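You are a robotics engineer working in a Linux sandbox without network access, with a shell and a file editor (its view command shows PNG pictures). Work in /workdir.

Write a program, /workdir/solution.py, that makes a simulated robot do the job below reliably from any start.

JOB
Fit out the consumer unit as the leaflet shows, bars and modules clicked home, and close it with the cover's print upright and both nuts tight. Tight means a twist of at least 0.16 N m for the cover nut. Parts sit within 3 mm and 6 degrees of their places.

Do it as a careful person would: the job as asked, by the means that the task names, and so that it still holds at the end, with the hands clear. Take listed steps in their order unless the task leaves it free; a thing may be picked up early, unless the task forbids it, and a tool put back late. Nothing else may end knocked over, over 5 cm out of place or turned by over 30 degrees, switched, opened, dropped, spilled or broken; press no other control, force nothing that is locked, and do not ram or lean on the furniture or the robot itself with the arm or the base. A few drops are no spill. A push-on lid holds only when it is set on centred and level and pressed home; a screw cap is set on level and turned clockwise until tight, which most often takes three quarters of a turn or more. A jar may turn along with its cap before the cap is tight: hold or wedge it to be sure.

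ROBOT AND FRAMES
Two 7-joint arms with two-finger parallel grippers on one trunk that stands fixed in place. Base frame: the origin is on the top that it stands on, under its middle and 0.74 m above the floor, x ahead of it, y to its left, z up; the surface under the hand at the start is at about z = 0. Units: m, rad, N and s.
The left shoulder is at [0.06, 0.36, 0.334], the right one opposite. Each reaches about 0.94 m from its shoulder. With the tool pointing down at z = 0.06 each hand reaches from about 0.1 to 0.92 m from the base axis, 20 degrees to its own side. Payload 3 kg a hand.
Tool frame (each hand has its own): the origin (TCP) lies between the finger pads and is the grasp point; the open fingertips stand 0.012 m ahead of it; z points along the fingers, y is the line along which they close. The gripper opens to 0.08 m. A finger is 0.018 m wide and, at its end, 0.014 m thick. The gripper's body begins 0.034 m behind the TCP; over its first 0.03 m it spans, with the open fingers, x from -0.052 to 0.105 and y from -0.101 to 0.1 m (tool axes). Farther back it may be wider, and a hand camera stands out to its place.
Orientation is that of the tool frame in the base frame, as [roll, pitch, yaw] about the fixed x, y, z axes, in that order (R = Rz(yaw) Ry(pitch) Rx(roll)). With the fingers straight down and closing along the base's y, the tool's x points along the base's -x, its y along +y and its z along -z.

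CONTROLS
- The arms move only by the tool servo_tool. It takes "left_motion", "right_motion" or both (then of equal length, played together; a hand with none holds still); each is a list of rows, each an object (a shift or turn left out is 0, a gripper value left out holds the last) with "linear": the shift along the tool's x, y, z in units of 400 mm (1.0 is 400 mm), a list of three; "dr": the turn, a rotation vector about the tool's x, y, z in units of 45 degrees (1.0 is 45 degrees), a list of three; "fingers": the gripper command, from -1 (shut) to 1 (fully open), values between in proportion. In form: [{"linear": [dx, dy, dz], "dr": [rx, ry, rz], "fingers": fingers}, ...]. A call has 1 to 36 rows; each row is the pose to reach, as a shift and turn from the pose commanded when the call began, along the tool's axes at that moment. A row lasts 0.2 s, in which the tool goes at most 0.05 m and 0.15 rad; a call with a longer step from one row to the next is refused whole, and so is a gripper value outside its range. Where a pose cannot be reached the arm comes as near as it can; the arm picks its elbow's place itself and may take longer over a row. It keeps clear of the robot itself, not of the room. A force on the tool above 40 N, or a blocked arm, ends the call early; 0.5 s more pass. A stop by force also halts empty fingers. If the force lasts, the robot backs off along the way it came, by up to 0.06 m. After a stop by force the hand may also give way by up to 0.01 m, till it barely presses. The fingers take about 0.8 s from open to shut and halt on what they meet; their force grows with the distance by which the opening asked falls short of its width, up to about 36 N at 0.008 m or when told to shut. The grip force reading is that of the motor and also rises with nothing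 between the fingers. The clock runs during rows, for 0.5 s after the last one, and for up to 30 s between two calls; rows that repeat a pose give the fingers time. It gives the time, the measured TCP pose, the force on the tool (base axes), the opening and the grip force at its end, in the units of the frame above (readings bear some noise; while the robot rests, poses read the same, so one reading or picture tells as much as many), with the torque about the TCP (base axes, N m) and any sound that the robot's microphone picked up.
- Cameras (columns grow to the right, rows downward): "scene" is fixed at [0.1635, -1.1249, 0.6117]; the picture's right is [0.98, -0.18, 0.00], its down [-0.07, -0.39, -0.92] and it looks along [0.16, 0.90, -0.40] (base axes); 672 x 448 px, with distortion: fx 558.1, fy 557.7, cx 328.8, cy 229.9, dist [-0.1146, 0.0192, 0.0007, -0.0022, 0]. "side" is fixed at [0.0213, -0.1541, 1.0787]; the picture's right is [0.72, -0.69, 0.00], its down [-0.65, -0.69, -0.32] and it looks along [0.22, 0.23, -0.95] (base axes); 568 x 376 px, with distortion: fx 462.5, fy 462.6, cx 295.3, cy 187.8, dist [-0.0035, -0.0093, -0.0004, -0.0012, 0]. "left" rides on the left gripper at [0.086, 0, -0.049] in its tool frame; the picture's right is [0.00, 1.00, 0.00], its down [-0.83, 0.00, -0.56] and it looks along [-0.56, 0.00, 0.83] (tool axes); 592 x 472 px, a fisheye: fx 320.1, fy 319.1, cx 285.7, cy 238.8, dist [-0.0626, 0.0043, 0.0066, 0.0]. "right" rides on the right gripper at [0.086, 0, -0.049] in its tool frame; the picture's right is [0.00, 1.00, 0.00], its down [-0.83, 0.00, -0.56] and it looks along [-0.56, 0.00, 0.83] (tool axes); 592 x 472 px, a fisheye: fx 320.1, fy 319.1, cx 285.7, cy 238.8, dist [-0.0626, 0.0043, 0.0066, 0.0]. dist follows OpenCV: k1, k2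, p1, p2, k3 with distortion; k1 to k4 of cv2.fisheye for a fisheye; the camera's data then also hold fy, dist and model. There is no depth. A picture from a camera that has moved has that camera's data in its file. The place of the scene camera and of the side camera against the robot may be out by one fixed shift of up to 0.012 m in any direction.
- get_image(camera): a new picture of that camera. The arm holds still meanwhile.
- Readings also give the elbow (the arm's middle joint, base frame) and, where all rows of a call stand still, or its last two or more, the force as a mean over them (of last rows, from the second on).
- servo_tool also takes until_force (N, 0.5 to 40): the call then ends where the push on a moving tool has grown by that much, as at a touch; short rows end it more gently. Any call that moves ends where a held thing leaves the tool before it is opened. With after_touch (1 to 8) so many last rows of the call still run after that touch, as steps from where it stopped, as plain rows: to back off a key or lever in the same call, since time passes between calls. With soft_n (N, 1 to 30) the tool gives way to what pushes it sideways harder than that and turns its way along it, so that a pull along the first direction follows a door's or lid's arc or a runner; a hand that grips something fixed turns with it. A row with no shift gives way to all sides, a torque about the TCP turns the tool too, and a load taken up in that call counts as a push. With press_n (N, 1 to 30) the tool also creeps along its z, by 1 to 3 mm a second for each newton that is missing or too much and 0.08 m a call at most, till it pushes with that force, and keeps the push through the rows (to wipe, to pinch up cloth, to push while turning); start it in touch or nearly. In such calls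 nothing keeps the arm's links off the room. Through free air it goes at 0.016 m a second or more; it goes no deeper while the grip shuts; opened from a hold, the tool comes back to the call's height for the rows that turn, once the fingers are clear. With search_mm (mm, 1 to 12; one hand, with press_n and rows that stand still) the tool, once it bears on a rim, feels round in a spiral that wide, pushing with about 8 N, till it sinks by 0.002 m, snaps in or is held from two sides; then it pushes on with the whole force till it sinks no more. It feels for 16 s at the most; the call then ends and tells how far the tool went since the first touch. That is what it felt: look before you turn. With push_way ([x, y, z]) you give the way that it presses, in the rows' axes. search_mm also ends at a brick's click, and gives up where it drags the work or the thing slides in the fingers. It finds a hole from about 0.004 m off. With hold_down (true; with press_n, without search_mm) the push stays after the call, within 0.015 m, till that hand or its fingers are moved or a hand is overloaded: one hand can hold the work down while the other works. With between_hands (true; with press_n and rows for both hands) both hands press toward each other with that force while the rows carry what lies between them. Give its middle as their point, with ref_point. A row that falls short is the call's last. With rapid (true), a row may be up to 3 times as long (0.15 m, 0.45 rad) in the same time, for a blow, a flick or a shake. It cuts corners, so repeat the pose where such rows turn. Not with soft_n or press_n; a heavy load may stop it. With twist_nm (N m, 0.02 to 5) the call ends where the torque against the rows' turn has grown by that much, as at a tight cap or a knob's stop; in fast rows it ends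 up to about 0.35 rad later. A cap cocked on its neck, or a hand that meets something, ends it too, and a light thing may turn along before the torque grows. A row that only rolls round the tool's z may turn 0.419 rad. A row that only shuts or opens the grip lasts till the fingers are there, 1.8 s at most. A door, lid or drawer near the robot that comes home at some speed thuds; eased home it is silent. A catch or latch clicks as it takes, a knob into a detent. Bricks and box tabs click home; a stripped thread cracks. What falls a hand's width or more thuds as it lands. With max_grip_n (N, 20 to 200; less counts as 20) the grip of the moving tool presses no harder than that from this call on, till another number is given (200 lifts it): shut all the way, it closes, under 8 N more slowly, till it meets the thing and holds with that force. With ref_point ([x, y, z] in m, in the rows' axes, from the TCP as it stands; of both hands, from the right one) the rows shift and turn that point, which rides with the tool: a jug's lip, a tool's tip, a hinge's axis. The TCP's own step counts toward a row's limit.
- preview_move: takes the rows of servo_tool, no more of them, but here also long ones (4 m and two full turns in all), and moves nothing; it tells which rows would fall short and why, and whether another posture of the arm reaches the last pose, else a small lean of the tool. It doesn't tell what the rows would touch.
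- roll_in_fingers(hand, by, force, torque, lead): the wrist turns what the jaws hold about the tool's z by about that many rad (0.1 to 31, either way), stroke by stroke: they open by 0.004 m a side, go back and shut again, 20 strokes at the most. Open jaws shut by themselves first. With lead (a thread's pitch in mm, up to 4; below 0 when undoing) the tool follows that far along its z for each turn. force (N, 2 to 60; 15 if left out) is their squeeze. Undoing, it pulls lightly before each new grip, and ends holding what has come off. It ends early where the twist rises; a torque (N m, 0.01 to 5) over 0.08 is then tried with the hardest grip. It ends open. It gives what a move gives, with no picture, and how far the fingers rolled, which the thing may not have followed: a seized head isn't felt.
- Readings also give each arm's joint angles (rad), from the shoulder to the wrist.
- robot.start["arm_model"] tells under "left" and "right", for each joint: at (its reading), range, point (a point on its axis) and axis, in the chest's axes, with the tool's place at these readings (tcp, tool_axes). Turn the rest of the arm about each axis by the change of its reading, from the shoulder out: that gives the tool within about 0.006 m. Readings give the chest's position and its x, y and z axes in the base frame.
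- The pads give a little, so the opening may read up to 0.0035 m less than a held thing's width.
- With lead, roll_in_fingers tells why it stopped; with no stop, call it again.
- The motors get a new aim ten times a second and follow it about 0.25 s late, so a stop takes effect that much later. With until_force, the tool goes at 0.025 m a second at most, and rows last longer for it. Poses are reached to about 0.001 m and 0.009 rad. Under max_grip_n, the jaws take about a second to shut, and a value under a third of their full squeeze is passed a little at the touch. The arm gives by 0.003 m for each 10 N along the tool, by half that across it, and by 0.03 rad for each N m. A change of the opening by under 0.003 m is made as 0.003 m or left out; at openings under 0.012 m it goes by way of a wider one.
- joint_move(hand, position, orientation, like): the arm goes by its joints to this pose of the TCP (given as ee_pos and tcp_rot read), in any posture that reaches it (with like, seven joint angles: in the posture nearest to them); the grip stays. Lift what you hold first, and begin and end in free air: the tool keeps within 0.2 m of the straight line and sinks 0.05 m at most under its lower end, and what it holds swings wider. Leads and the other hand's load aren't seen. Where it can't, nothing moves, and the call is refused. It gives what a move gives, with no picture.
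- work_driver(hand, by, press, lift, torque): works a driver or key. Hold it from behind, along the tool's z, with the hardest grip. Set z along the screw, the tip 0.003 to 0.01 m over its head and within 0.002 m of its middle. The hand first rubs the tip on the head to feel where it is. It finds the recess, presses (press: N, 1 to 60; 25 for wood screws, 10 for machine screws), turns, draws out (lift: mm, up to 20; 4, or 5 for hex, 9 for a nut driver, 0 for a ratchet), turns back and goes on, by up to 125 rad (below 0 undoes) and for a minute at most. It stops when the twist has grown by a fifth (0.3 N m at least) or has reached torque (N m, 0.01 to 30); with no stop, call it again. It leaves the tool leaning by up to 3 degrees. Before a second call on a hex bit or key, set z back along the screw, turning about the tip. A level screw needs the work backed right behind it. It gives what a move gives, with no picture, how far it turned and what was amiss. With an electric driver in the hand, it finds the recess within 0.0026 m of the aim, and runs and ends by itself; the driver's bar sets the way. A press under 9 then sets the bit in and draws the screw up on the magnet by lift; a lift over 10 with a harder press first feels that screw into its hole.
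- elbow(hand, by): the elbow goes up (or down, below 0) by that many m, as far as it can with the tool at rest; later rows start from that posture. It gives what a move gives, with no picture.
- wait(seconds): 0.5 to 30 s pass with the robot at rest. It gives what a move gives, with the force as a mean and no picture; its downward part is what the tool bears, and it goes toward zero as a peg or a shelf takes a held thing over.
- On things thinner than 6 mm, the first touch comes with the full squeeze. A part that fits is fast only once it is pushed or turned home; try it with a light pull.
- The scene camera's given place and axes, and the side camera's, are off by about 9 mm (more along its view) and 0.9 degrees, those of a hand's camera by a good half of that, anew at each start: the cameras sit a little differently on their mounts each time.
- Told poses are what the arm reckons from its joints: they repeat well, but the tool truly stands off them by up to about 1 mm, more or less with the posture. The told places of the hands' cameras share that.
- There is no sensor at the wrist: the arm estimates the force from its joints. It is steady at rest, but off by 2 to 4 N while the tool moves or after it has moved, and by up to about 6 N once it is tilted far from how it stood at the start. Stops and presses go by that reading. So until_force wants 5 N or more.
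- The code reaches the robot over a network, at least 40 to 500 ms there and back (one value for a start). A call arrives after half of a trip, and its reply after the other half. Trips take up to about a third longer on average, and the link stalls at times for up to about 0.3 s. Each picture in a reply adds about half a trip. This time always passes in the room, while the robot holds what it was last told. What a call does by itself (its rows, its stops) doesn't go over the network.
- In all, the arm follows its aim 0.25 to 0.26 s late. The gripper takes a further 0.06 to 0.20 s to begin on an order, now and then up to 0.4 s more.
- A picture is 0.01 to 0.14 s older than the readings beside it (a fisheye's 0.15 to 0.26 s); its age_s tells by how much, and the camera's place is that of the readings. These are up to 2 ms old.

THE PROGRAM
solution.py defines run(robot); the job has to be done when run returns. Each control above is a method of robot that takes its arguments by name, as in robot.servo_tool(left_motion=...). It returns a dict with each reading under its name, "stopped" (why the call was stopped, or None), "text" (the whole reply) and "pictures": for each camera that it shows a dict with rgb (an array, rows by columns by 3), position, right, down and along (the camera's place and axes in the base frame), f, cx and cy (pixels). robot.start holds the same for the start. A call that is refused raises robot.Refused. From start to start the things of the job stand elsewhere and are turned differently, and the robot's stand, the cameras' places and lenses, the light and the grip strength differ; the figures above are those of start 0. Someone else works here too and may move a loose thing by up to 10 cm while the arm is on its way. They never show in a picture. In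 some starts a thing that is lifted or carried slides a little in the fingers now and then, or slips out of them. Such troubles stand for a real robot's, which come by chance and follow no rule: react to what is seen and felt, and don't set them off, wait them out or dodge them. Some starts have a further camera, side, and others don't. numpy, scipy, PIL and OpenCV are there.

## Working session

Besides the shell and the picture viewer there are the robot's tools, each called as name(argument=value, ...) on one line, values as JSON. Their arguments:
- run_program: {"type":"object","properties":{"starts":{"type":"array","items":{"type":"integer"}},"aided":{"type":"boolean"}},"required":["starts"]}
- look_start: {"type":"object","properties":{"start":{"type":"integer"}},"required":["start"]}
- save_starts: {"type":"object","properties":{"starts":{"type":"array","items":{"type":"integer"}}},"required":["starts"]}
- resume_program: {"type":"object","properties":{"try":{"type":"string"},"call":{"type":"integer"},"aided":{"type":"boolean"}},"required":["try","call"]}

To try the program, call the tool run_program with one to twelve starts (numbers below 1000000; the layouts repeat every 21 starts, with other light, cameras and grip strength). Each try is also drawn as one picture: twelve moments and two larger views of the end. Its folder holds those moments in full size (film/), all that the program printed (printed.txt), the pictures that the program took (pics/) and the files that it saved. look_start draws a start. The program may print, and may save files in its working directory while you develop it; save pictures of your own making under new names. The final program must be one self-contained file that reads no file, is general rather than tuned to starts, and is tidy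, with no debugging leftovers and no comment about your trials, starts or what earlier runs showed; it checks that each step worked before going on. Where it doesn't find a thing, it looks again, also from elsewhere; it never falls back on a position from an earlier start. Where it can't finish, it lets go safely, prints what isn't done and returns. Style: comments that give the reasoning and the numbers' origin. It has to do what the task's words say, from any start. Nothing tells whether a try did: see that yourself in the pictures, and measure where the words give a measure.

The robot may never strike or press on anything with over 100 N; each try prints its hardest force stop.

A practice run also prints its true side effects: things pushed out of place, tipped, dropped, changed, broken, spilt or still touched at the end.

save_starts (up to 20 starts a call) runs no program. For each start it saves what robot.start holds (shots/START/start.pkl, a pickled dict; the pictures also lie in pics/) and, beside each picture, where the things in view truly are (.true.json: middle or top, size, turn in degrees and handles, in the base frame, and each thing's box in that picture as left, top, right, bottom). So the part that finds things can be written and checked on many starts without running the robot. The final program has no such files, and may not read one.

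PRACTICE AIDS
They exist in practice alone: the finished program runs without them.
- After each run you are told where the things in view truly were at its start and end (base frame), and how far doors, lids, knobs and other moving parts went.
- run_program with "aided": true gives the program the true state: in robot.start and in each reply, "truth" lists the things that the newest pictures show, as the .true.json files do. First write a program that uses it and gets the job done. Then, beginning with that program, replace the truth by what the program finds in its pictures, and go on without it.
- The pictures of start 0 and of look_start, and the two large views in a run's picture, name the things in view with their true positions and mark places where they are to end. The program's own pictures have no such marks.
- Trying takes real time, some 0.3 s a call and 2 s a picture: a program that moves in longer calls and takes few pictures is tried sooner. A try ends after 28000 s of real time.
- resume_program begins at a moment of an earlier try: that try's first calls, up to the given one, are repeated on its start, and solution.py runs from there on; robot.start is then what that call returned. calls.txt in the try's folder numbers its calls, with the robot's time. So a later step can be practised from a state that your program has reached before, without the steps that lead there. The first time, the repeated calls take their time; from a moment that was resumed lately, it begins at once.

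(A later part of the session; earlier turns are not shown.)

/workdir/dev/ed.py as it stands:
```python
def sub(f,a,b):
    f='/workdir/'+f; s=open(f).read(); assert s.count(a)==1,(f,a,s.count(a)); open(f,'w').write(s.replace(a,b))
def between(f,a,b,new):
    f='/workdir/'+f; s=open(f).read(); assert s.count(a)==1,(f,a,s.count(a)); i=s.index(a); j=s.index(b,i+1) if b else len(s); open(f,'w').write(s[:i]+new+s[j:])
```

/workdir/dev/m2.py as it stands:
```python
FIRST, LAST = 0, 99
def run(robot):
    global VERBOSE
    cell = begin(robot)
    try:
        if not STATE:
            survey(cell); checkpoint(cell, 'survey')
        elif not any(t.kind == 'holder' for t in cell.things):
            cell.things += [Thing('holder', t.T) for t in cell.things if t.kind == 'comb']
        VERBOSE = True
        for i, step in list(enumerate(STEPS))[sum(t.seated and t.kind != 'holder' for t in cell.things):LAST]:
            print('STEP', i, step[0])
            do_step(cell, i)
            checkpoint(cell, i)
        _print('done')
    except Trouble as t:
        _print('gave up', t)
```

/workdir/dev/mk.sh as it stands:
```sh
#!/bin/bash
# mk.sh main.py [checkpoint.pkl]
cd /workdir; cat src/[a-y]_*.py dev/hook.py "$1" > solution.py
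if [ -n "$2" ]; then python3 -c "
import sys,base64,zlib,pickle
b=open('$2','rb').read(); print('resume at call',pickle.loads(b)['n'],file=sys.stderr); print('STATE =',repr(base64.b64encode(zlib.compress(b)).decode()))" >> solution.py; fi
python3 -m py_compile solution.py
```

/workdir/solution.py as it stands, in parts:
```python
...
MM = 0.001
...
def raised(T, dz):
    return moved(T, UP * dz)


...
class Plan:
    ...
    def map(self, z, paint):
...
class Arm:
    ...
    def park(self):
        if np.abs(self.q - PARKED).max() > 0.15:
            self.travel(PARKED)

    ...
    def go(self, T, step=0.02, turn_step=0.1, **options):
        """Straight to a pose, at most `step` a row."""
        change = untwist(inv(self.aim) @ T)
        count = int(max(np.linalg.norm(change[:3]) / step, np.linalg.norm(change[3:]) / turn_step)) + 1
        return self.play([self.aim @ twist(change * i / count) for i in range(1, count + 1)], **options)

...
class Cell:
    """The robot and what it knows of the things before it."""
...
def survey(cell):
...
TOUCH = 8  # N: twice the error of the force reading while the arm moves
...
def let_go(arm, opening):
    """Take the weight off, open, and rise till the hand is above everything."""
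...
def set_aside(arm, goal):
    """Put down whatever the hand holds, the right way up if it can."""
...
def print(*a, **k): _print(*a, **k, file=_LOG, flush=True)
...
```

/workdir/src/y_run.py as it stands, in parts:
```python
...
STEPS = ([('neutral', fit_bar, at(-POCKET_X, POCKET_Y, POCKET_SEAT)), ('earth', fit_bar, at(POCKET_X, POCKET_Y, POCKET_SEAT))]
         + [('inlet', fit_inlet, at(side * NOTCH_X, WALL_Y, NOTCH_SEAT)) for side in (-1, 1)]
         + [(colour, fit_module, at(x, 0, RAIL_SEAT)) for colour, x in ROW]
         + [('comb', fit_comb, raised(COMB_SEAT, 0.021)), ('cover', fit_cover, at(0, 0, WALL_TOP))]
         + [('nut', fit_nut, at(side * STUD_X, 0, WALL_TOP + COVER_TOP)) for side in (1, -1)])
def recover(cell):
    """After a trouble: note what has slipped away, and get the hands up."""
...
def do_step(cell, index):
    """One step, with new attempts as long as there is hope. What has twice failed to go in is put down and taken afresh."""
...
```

View /workdir/runs/032_start1/film.png

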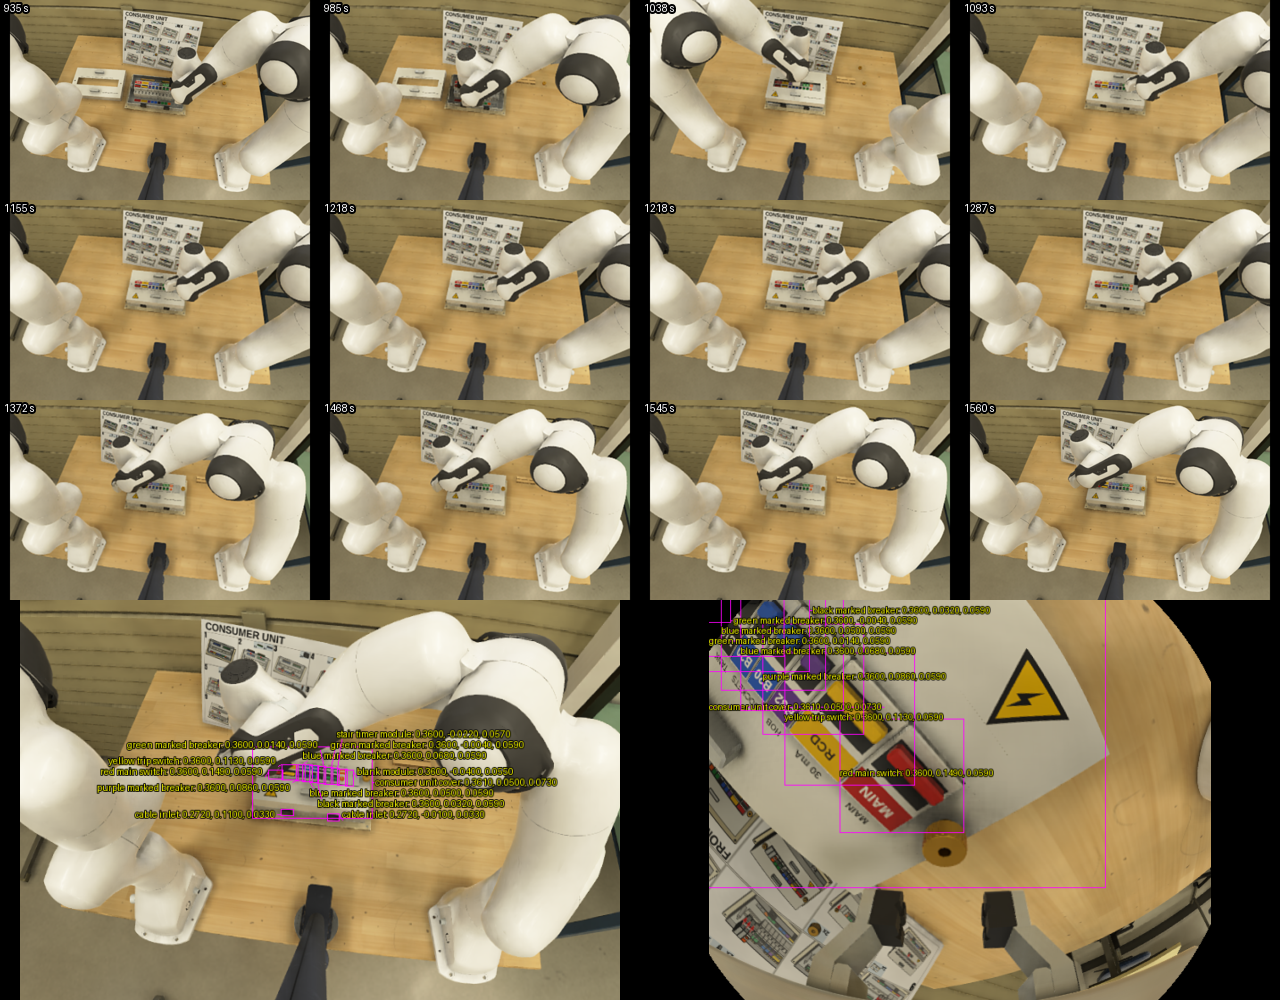

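```bash
cd /workdir; cat >> src/y_run.py <<'EOF'


def clear_hands(cell):
    """Put down what a hand still holds, on the table if there is room or else gently where it is, and park both."""
    for arm in cell.arms:
        with contextlib.suppress(Trouble):
            recover(cell)
            if arm.load is not None:
                with contextlib.suppress(Trouble):
                    set_aside(arm, None)
            if arm.load is not None:
                arm.go(raised(arm.aim, -arm.aim[2, 3]), step=0.005, until_force=TOUCH)
                let_go(arm, arm.width + 12 * MM)
    for arm in cell.arms:
        with contextlib.suppress(Trouble):
            arm.park()


def run(robot):
    cell, done = Cell(robot), 0
    try:
        survey(cell)
        while done < len(STEPS):
            do_step(cell, done)
            done += 1
        print('The consumer unit is fitted out and closed, and both nuts are tight.')
    except Trouble as trouble:
        print(f'Stopped: {trouble}. Not fitted:', ', '.join(kind for kind, *_ in STEPS[done:]))
    finally:
        clear_hands(cell)
EOF
cat > dev/final.py <<'EOF'
"""Builds the final solution.py: the sources without the development's debug lines."""
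import glob, re, ast, subprocess
head = open('/workdir/src/_head.txt').read()
text = head + ''.join(open(f).read() for f in sorted(glob.glob('/workdir/src/[a-y]_*.py')))
text = ''.join(l for l in text.splitlines(True) if not re.match(r'\s*debug\(', l))
assert 'debug' not in text and '_fmt' not in text
ast.parse(text)
open('/workdir/solution.py', 'w').write(text)
print(len(text.splitlines()), 'lines; longest', max(map(len, text.splitlines())))
EOF
cat > src/_head.txt <<'EOF'
"""Fits out a consumer unit and closes it, with two arms and their hand cameras.

The hand cameras are first calibrated on the unit itself. All parts are then found by matching box models to the
pictures. Each part is measured again before it is taken and while it is held, and goes home by feel; a click, a
depth, a twist or a new picture confirms every step. What slips or has been moved is looked for, stood up and
taken again.
"""
EOF
python3 dev/final.py; python3 -m pyflakes solution.py 2>&1 | head
python3 - <<'EOF'
exec(open('/workdir/dev/ed.py').read())
sub('dev/m2.py', """    except Trouble as t:
        _print('gave up', t)""", """    except Trouble as t:
        _print('gave up', t)
    clear_hands(cell)""")
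EOF
dev/mk.sh dev/m2.py
```

```text
2213 lines; longest 148
python3.13: No module named pyflakes
```

run_program(starts=[0,2], aided=true)

```text
start 0: the program ran to its end; ended at 1366 s after 780 calls; force stops 3, the hardest at 40 N; side effects: none; picture: runs/033_start0/film.png
truly, at the start (base frame, m): cable inlet middle [0.166, 0.137, 0.012], turned -92.0 degrees; cable inlet middle [0.208, 0.014, 0.012], turned -101.0 degrees; comb busbar middle [0.485, -0.17, 0.015], turned -90.0 degrees; consumer unit cover middle [0.396, 0.43, 0.028], turned -83.0 degrees; neutral bar middle [0.164, 0.264, 0.011], turned -122.0 degrees; earth bar middle [0.252, 0.406, 0.011], turned -110.0 degrees; red main switch middle [0.376, -0.231, 0.037], turned -92.0 degrees; yellow trip switch middle [0.394, -0.103, 0.037], turned -107.0 degrees; purple marked breaker middle [0.251, -0.254, 0.037], turned -94.0 degrees; blue marked breaker middle [0.224, -0.096, 0.037], turned -100.0 degrees; blue marked breaker middle [0.137, -0.246, 0.037], turned -113.0 degrees; black marked breaker middle [0.259, -0.199, 0.037], turned -97.0 degrees; green marked breaker middle [0.25, -0.321, 0.037], turned -65.0 degrees; green marked breaker middle [0.282, -0.149, 0.037], turned -80.0 degrees; stair timer module middle [0.393, -0.168, 0.035], turned -98.0 degrees; blank module middle [0.402, -0.306, 0.033], turned -99.0 degrees
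truly, at the end (base frame, m): cable inlet middle [0.271, 0.04, 0.033], turned -90.0 degrees; cable inlet middle [0.272, 0.16, 0.033], turned 90.0 degrees; comb busbar middle [0.485, -0.17, 0.015], turned -90.0 degrees; consumer unit cover middle [0.396, 0.43, 0.028], turned -83.0 degrees; neutral bar middle [0.422, 0.16, 0.036], turned -90.0 degrees; earth bar middle [0.422, 0.04, 0.036], turned -90.0 degrees; red main switch middle [0.36, 0.199, 0.059], turned -90.0 degrees; yellow trip switch middle [0.36, 0.163, 0.059], turned -90.0 degrees; purple marked breaker middle [0.36, 0.136, 0.059], turned -90.0 degrees; blue marked breaker middle [0.36, 0.118, 0.059], turned -90.0 degrees; blue marked breaker middle [0.171, -0.09, 0.037], turned -179.0 degrees; black marked breaker middle [0.259, -0.199, 0.037], turned -97.0 degrees; green marked breaker middle [0.25, -0.321, 0.037], turned -65.0 degrees; green marked breaker middle [0.282, -0.149, 0.037], turned -80.0 degrees; stair timer module middle [0.393, -0.168, 0.035], turned -98.0 degrees; blank module middle [0.402, -0.306, 0.033], turned -99.0 degrees
gave up the blue could not be fitted

start 2: the program ran to its end; ended at 849 s after 567 calls; force stops 0; side effects: none; picture: runs/033_start2/film.png
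truly, at the start (base frame, m): cable inlet middle [0.194, -0.015, 0.012], turned -90.0 degrees; cable inlet middle [0.201, -0.072, 0.012], turned -90.0 degrees; comb busbar middle [0.485, -0.27, 0.015], turned -90.0 degrees; consumer unit cover middle [0.39, 0.339, 0.028], turned -92.0 degrees; neutral bar middle [0.117, 0.173, 0.011], turned -86.0 degrees; earth bar middle [0.21, 0.306, 0.011], turned -92.0 degrees; red main switch middle [0.411, -0.343, 0.037], turned -80.0 degrees; yellow trip switch middle [0.386, -0.224, 0.037], turned -99.0 degrees; purple marked breaker middle [0.151, -0.215, 0.037], turned -76.0 degrees; blue marked breaker middle [0.264, -0.203, 0.037], turned -102.0 degrees; blue marked breaker middle [0.222, -0.361, 0.037], turned -85.0 degrees; black marked breaker middle [0.288, -0.307, 0.037], turned -93.0 degrees; green marked breaker middle [0.287, -0.428, 0.037], turned -93.0 degrees; green marked breaker middle [0.228, -0.269, 0.037], turned -91.0 degrees; stair timer module middle [0.403, -0.276, 0.035], turned -92.0 degrees; blank module middle [0.4, -0.403, 0.033], turned -86.0 degrees
truly, at the end (base frame, m): cable inlet middle [0.272, -0.06, 0.033], turned -90.0 degrees; cable inlet middle [0.271, 0.06, 0.033], turned -91.0 degrees; comb busbar middle [0.485, -0.27, 0.015], turned -90.0 degrees; consumer unit cover middle [0.39, 0.339, 0.028], turned -92.0 degrees; neutral bar middle [0.422, 0.06, 0.036], turned 90.0 degrees; earth bar middle [0.422, -0.06, 0.036], turned -90.0 degrees; red main switch middle [0.36, 0.099, 0.059], turned -90.0 degrees; yellow trip switch middle [0.36, 0.063, 0.059], turned -90.0 degrees; purple marked breaker middle [0.171, -0.089, 0.037], turned -150.0 degrees; blue marked breaker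 middle [0.264, -0.203, 0.037], turned -102.0 degrees; blue marked breaker middle [0.222, -0.361, 0.037], turned -85.0 degrees; black marked breaker middle [0.288, -0.307, 0.037], turned -93.0 degrees; green marked breaker middle [0.287, -0.428, 0.037], turned -93.0 degrees; green marked breaker middle [0.228, -0.269, 0.037], turned -91.0 degrees; stair timer module middle [0.403, -0.276, 0.035], turned -92.0 degrees; blank module middle [0.4, -0.403, 0.033], turned -86.0 degrees
gave up the purple could not be fitted
```

```bash
cd /workdir; awk '/STEP 6/,0' runs/033_start2/log.txt | cut -c1-200 | head -70; grep -n -v '^   ' runs/033_start2/log.txt | grep -v -e STEP -e checkpoint | cut -c1-200
```

```text
STEP 6 purple
   shift purple ('left', 5) cost 32 [ 151.1 -216.7   61.2] yaw 103.8 tilt 15.0 [ 175. -100.    0.] yaw -149.9 tilt 0.0 
   v44   sight purple 0.88 -0.3 0.1 0.0 -0 0 -4
   [441] servo l 173.4 -100.6 61.2 F 0 0 1 w44.9  touch
   choice ('left', 1) cost 27 q [ 0.7  0.3  0.6  2.3 -0.3  0.6 -1.1] [ 172.4 -101.5   59.5] yaw 30.1 tilt 0.0 
   v45   sight purple 0.86 0.3 -0.4 -0.1 0 -0 7
   [451] servo l 175.5 -116.0 85.6 F 1 -1 2 w56.8  touch
purple: the fingers did not close on the purple as they should
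   v46   v47   v48   choice ('left', 1) cost 27 q [ 0.7  0.3  0.6  2.3 -0.3  0.6 -1.1] [ 171.5 -100.3   59.4] yaw 30.5 tilt 0.0 
   v49   sight purple 0.87 -0.1 0.1 -0.0 0 -0 2
   [493] servo l 175.6 -114.6 85.5 F -1 -1 3 w56.8  touch
purple: the fingers did not close on the purple as they should
   v50   v51   v52   choice ('left', 1) cost 27 q [ 0.7  0.3  0.6  2.3 -0.3  0.6 -1.1] [171.3 -99.5  59.4] yaw 30.5 tilt 0.0 
   v53   sight purple 0.87 -0.1 -0.0 -0.1 0 0 3
   [536] servo l 174.6 -114.5 85.5 F -1 0 2 w56.8  touch
purple: the fingers did not close on the purple as they should
   v54   v55   v56   choice ('left', 1) cost 27 q [ 0.7  0.3  0.6  2.3 -0.3  0.6 -1.1] [171.2 -97.9  59.4] yaw 30.1 tilt 0.0 
   v57   sight purple 0.87 0.0 -0.1 -0.0 0 0 6
   [580] servo l 175.2 -113.5 85.8 F -2 1 0 w56.8  touch
purple: the fingers did not close on the purple as they should
   v58   v59   v60   choice ('left', 1) cost 28 q [ 0.7  0.3  0.6  2.3 -0.3  0.6 -1.1] [171.  -96.9  59.4] yaw 30.0 tilt 0.0 
   v61   sight purple 0.87 -0.0 -0.1 -0.0 -0 -0 3
   [622] servo l 174.8 -111.7 85.7 F -1 -1 2 w56.8  touch
purple: the fingers did not close on the purple as they should
   v62   v63   v64   choice ('left', 1) cost 28 q [ 0.7  0.3  0.6  2.3 -0.3  0.6 -1.1] [170.7 -96.2  59.5] yaw 30.0 tilt 0.0 
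   v65   sight purple 0.86 0.1 0.1 -0.1 0 -0 -3
   [665] servo l 174.1 -111.1 85.6 F -2 0 3 w56.8  touch
purple: the fingers did not close on the purple as they should
   v66   v67   v68   choice ('left', 1) cost 28 q [ 0.7  0.3  0.6  2.3 -0.3  0.6 -1.1] [170.1 -95.3  59.3] yaw 30.1 tilt 0.0 
   v69   sight purple 0.85 -0.0 -0.2 -0.0 0 0 -1
   [706] servo l 173.7 -110.5 85.5 F 0 1 2 w56.8  touch
purple: the fingers did not close on the purple as they should
   v70   v71   v72   choice ('left', 1) cost 28 q [ 0.7  0.3  0.6  2.3 -0.3  0.6 -1.1] [169.9 -94.5  59.4] yaw 29.9 tilt 0.0 
   v73   sight purple 0.85 0.3 -0.0 -0.1 0 0 1
   [750] servo l 172.7 -109.4 85.6 F 0 0 3 w56.8  touch
purple: the fingers did not close on the purple as they should
   v74   v75   v76   choice ('left', 1) cost 29 q [ 0.5  0.3  0.8  2.3 -0.4  0.6 -1. ] [169.2 -93.3  59.3] yaw 29.8 tilt 0.0 
   v77   sight purple 0.85 -0.0 -0.1 -0.1 0 0 -1
   [792] servo l 172.5 -108.5 85.3 F -2 -2 2 w56.8  touch
purple: the fingers did not close on the purple as they should
   v78   v79   v80   choice ('left', 1) cost 29 q [ 0.5  0.3  0.8  2.3 -0.3  0.6 -1. ] [169.1 -92.   59.4] yaw 29.7 tilt 0.0 
   v81   sight purple 0.86 0.1 -0.0 -0.1 0 0 -1
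   [834] servo l 172.1 -106.5 85.5 F -2 -1 2 w56.8  touch
purple: the fingers did not close on the purple as they should
110:purple: the fingers did not close on the purple as they should
114:purple: the fingers did not close on the purple as they should
118:purple: the fingers did not close on the purple as they should
122:purple: the fingers did not close on the purple as they should
126:purple: the fingers did not close on the purple as they should
130:purple: the fingers did not close on the purple as they should
134:purple: the fingers did not close on the purple as they should
138:purple: the fingers did not close on the purple as they should
142:purple: the fingers did not close on the purple as they should
146:purple: the fingers did not close on the purple as they should
```

```bash
cd /workdir; grep -n -v '^   ' runs/033_start0/log.txt | cut -c1-200 | grep -v checkpoint
```

```text
2:STEP 0 neutral
9:neutral: stopped in row 4 (right hand): the held thing left the tool; the commanded pose is now the measured one
26:STEP 1 earth
45:STEP 2 inlet
58:STEP 3 inlet
72:STEP 4 red
92:STEP 5 yellow
111:STEP 6 purple
115:purple: stopped in row 4 (left hand): the held thing left the tool; the commanded pose is now the measured one
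121:purple: the purple does not sit in the fingers as it should
124:purple: the purple does not sit in the fingers as it should
127:purple: the purple is no longer in its place
144:STEP 7 blue
148:blue: stopped in row 4 (left hand): the held thing left the tool; the commanded pose is now the measured one
164:STEP 8 blue
171:blue: the fingers did not close on the blue as they should
175:blue: the fingers did not close on the blue as they should
179:blue: the fingers did not close on the blue as they should
183:blue: the fingers did not close on the blue as they should
187:blue: the fingers did not close on the blue as they should
191:blue: the fingers did not close on the blue as they should
195:blue: the fingers did not close on the blue as they should
199:blue: the fingers did not close on the blue as they should
203:blue: the fingers did not close on the blue as they should
207:blue: the fingers did not close on the blue as they should
```

```bash
cd /workdir; sed -n '2,25p;111,171p' runs/033_start0/log.txt | cut -c1-200
```

```text
STEP 0 neutral
   v23   sight neutral 0.77 1.2 1.2 -0.2 -1 -0 -5
   tow right [146.8 238.9  36.7] yaw -32.2 tilt 30.0 -> [116.1 153.7  36.7] yaw -17.2 tilt 30.0 
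   [176] servo r 146.9 238.9 36.8 F -1 -2 2 w0.0  touch
   choice ('right', 0) cost 33 q [ 0.5  0.6  0.9  2.2 -0.7  0.7  0.7] [126.9 181.9  16.5] yaw -107.6 tilt 0.0 
   v24   sight neutral 0.95 -0.9 -0.1 -0.0 0 -0 -4
   [202] servo r 127.6 183.0 66.9 F -1 -1 0 w0.0  the held thing left the tool; the commanded pose is now the measured o
neutral: stopped in row 4 (right hand): the held thing left the tool; the commanded pose is now the measured one
   v25   v26   v27   choice ('right', 0) cost 33 q [ 0.5  0.6  0.9  2.2 -0.7  0.7  0.6] [126.8 183.1  16.4] yaw -104.9 tilt 0.0 
   v28   sight neutral 0.95 0.6 0.6 0.0 0 -0 1
   v29   held neutral 0.92 -0.2 0.2 -0.3 -0 0 1
   slid neutral 0.87 -0.4 0.2 -0.6 0 6 2
   unit 0.99 0.1 -0.2 0.4 -1 -3 -0
   v30   held neutral 0.86 -0.1 -0.1 -0.3 -0 1 -0
   slid neutral 0.86 0.2 -0.1 -0.5 0 1 -0
   unit 1.00 -0.3 -0.4 0.2 -2 -2 -0
   [276] servo r 421.8 159.5 42.4 F 0 -2 3 w13.3  touch
   touch 0 0 -0.4 -0.1 1.4 2 3 2
   [278] servo r 422.0 159.8 42.3 F -1 -2 5 w13.3  
   [279] servo r 422.2 159.9 42.2 F -2 -2 9 w13.3  
   [280] servo r 422.3 160.0 42.2 F -1 -4 13 w13.3  
   [281] servo r 421.9 159.3 41.1 F -3 -7 17 w13.3 snap 
   pressed True -0.2 0.0 0.1 3 3 0
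== checkpoint 0 after call 148 clock 286 cpu 83
STEP 6 purple
   choice ('left', 1) cost 19 q [ 1.1  0.5  0.2  1.8 -0.1  0.8 -0.3] [ 251.  -257.5   59.8] yaw 85.8 tilt 0.0 
   v48   sight purple 0.95 -1.6 1.0 -0.1 -0 0 -2
   [572] servo l 251.6 -255.8 106.2 F 1 1 -2 w12.4  the held thing left the tool; the commanded pose is now the measured o
purple: stopped in row 4 (left hand): the held thing left the tool; the commanded pose is now the measured one
   v49   v50   v51   choice ('left', 1) cost 19 q [ 1.1  0.5  0.2  1.8 -0.1  0.8 -0.3] [ 250.6 -257.9   59.7] yaw 85.8 tilt 0.0 
   v52   sight purple 0.97 -1.3 1.5 -0.1 -0 0 -2
   [626] servo l 252.3 -256.7 59.6 F 2 -1 0 w45.0  the force on the tool passed its limit at 40 N (the readings are from 
   v53   held purple 0.12 0.0 0.0 0.0 -0 -0 -0
   slid purple 0.08 0.0 0.0 0.0 -0 0 -0
purple: the purple does not sit in the fingers as it should
   v54   held purple 0.16 0.0 0.0 0.0 -0 0 -0
   slid purple 0.16 0.0 0.0 0.2 -0 0 -0
purple: the purple does not sit in the fingers as it should
   choice ('right', 0) cost 14 q [ 0.3 -0.3 -0.   2.9 -0.   0.5 -1.2] [ 375.  -253.    59.5] yaw -90.1 tilt 0.0 
   v55   sight purple 0.05 -4.5 -3.7 -0.0 0 -0 1
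purple: the purple is no longer in its place
   v56   v57   v58   choice ('left', 1) cost 19 q [ 1.1  0.5  0.2  1.8 -0.1  0.8 -0.3] [ 251.  -257.9   59.5] yaw 85.8 tilt 0.0 
   v59   sight purple 0.94 -1.0 1.3 0.0 -0 1 -2
   v60   held purple 0.98 0.2 0.3 0.3 0 -1 -0
   slid purple 0.98 0.0 0.4 0.4 -0 -10 -0
   unit 0.91 -2.0 -0.1 0.1 -1 -1 0
   v61   held purple 0.94 -0.1 -0.0 -0.2 -0 0 0
   slid purple 0.94 -0.0 -0.0 -0.2 -0 -1 0
   unit 0.95 -1.4 0.2 0.3 -1 -1 -0
   [728] servo l 359.9 131.4 83.1 F 1 0 -1 w45.0  touch
   touch 2.5 0 2.0 -0.1 1.1 1 1 -3
   [731] servo l 359.9 132.2 83.3 F 1 0 -2 w45.0  touch
   beside 1.8 -0.2 1.3 -0 -8 -2
   [734] servo l 360.2 131.9 82.7 F -1 0 8 w45.0  
   [735] servo l 360.0 133.2 81.6 F 0 5 10 w45.0 snap 
   pressed True 0.5 -0.2 -0.4 -2 -4 -2
== checkpoint 6 after call 424 clock 739 cpu 109
STEP 7 blue
   choice ('left', 1) cost 14 q [ 1.2  0.1 -0.   2.4 -0.   0.6 -0.5] [223.7 -99.2  59.3] yaw 79.6 tilt 0.0 
   v62   sight blue 0.93 -1.2 0.3 0.0 -0 0 -0
   [754] servo l 224.3 -97.7 103.5 F 2 0 -2 w3.7  the held thing left the tool; the commanded pose is now the measured o
blue: stopped in row 4 (left hand): the held thing left the tool; the commanded pose is now the measured one
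   v63   v64   v65   choice ('left', 1) cost 14 q [ 1.2  0.1  0.   2.4  0.   0.6 -0.5] [223.6 -99.2  59.4] yaw 79.5 tilt 0.0 
   v66   sight blue 0.91 -1.7 0.4 0.1 -0 1 1
   v67   held blue 0.98 -0.1 0.4 -0.1 -0 -0 0
   slid blue 0.96 -0.5 0.5 0.1 -0 -12 -0
   unit 0.90 -1.7 -0.2 -0.0 -2 -1 0
   v68   held blue 0.92 -0.1 -0.1 -0.2 -0 -0 -0
   slid blue 0.95 -0.3 -0.1 -0.4 0 -5 0
   unit 0.95 -1.5 0.2 0.5 -1 -1 0
   [825] servo l 360.2 113.0 81.6 F 0 1 1 w45.0  the force on the tool passed its limit at 40 N (the readings are from 
   touch 2.5 0 2.9 -0.1 -0.5 -2 -4 -1
   [827] servo l 360.5 113.3 83.0 F 1 1 -1 w45.0  touch
   beside 2.6 0.2 0.9 -2 -4 -1
   [830] servo l 359.9 115.0 81.9 F 1 4 0 w45.0 snap the force on the tool passed its limit at 40 N (the readings are from 
   pressed True 0.8 -0.5 -0.2 -5 -2 -1
== checkpoint 7 after call 481 clock 834 cpu 113
STEP 8 blue
   shift blue ('left', 9) cost 42 [ 137.2 -245.9   62.8] yaw 66.8 tilt 30.0 [ 175. -100.    0.] yaw 179.9 tilt 0.0 
   v69   sight blue 0.81 -1.8 0.6 -0.6 -0 -1 -0
   [860] servo l 174.7 -100.1 62.0 F 1 -2 -1 w45.0  touch
   choice ('left', 1) cost 29 q [ 0.7  0.3  0.6  2.3 -0.3  0.6 -1.6] [ 172.  -100.    59.5] yaw -0.1 tilt 0.0 
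   v70   sight blue 0.87 0.7 0.3 -0.1 0 0 9
   [873] servo l 174.3 -115.5 85.1 F 1 0 0 w57.0  touch
blue: the fingers did not close on the blue as they should
```

```bash
cd /workdir; head -c 600 runs/033_start0/calls.txt; echo; grep -n -i "40 N" runs/033_start0/calls.txt | cut -c1-700; grep -l "passed its limit" runs/*/log.txt; cat runs/033_start0/printed.txt | head
```

```text
1 3.0 s joint_move
2 4.8 s joint_move
3 6.1 s wait
4 6.4 s get_image
5 16.6 s joint_move
6 18.0 s wait
7 18.3 s get_image
8 21.2 s joint_move
9 22.5 s wait
10 22.9 s get_image
11 25.2 s joint_move
12 26.6 s wait
13 27.0 s get_image
14 29.2 s joint_move
15 30.5 s wait
16 30.8 s get_image
17 33.2 s joint_move
18 34.5 s wait
19 34.9 s get_image
20 42.3 s joint_move
21 43.6 s wait
22 43.9 s get_image
23 45.8 s joint_move
24 47.1 s wait
25 47.5 s get_image
26 49.7 s joint_move
27 51.0 s wait
28 51.4 s get_image
29 53.6 s joint_move
30 54.9 s wait
31 55.2 s get_image
32 58.0 s joint_move
33 59.3 s w
runs/021_start1/log.txt
runs/033_start0/log.txt
gave up the blue could not be fitted
```

```bash
cd /workdir; grep -h -B2 -A2 "passed its limit" runs/021_start1/log.txt | cut -c1-200; grep -n "stopped" runs/033_start0/calls.txt | cut -c1-400 | head; awk '$2>612 && $2<634' runs/033_start0/calls.txt;  awk '$2>820 && $2<834' runs/033_start0/calls.txt
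```

```text
   [458] servo l 271.6 -10.6 67.4 F -1 0 2 w12.9  touch
   touch 0 0 0.9 0.4 23.9 2 -2 -1
   [461] servo l 272.0 -9.6 68.0 F -1 -1 2 w12.9  the force on the tool passed its limit at 40 N (the readings are from 
   touch 0 0.8 -0.1 0.8 24.5 2 -4 -1
   [464] servo l 270.9 -9.6 67.3 F 0 -1 2 w12.9  touch
--
   [535] servo l 271.5 -10.1 67.3 F 0 -1 2 w12.9  touch
   touch 0 0 0.4 0.0 24.1 2 4 -1
   [538] servo l 271.9 -8.6 67.0 F -2 -1 2 w12.9  the force on the tool passed its limit at 40 N (the readings are from 
   touch 0 0.8 -0.9 0.3 23.8 -4 -6 0
   [541] servo l 271.2 -10.1 67.4 F -1 -1 1 w12.9  touch
--
   [550] servo l 272.6 -10.6 67.5 F -1 -1 0 w12.9  touch
   touch 1.2 1.2 1.0 1.0 24.3 -3 -2 1
   [553] servo l 271.3 -8.5 66.7 F -2 -2 0 w12.9  the force on the tool passed its limit at 40 N (the readings are from 
   touch -1.2 -1.2 -1.0 -0.3 23.5 -3 -3 1
   [556] servo l 270.5 -10.7 67.4 F -1 -1 1 w12.9  touch
--
   [574] servo l 271.3 -9.9 67.2 F 1 -1 -1 w12.9  touch
   touch 0 0 0.3 -0.2 23.9 -4 -1 1
   [577] servo l 271.8 -9.7 67.6 F -1 -1 0 w12.9  the force on the tool passed its limit at 40 N (the readings are from 
   touch 0 0.8 0.0 0.4 24.3 1 -0 1
   [580] servo l 271.0 -9.6 67.3 F -1 -1 1 w12.9  the force on the tool passed its limit at 40 N (the readings are from 
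   touch 0 -0.8 -0.1 -0.4 24.0 1 -0 1
   [582] servo l 271.2 -10.3 67.3 F -1 0 1 w12.9  touch
--
   [588] servo l 272.1 -11.2 67.4 F -2 -2 2 w12.9  touch
   touch 1.2 1.2 1.5 0.7 24.1 1 -0 1
   [591] servo l 271.1 -8.3 66.5 F -2 -2 1 w12.9  the force on the tool passed its limit at 40 N (the readings are from 
   touch -1.2 -1.2 -1.3 -0.5 23.2 -7 -1 -9
   [594] servo l 270.1 -10.5 67.7 F 0 -2 1 w12.9  touch
--
   [618] servo l 271.0 -9.9 67.5 F -1 -1 1 w12.9  touch
   touch 0 -0.8 0.1 -0.4 24.1 1 1 1
   [621] servo l 271.4 -10.7 67.4 F -1 -1 2 w12.9  the force on the tool passed its limit at 46 N (the readings are from 
   touch 1.2 0 0.9 -0.0 24.0 1 1 1
   [624] servo l 271.1 -8.7 67.0 F -1 -1 2 w12.9  touch
--
   [630] servo l 271.0 -8.0 61.5 F -2 0 3 w12.9  touch
   touch -1.2 -1.2 -1.9 -0.4 18.1 -0 3 1
   [633] servo l 268.7 -10.7 67.5 F -1 -1 3 w12.9  the force on the tool passed its limit at 40 N (the readings are from 
   touch 1.2 -1.2 1.1 -2.7 24.1 2 -8 1
   [636] servo l 272.4 -9.0 69.9 F -2 -1 2 w12.9  touch
347 614.7 s joint_move
348 617.0 s servo_tool
349 618.3 s wait
350 618.7 s get_image
351 619.3 s preview_move
352 620.4 s servo_tool
353 621.9 s servo_tool
354 624.3 s servo_tool
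355 625.5 s servo_tool
356 627.6 s servo_tool
357 630.2 s joint_move
358 631.5 s wait
359 631.8 s get_image
360 633.5 s wait
472 820.2 s get_image
473 822.2 s servo_tool
474 824.6 s servo_tool
475 825.6 s servo_tool
476 827.1 s servo_tool
477 828.1 s servo_tool
478 829.7 s servo_tool
479 830.8 s servo_tool
480 832.0 s servo_tool
481 833.8 s servo_tool
```

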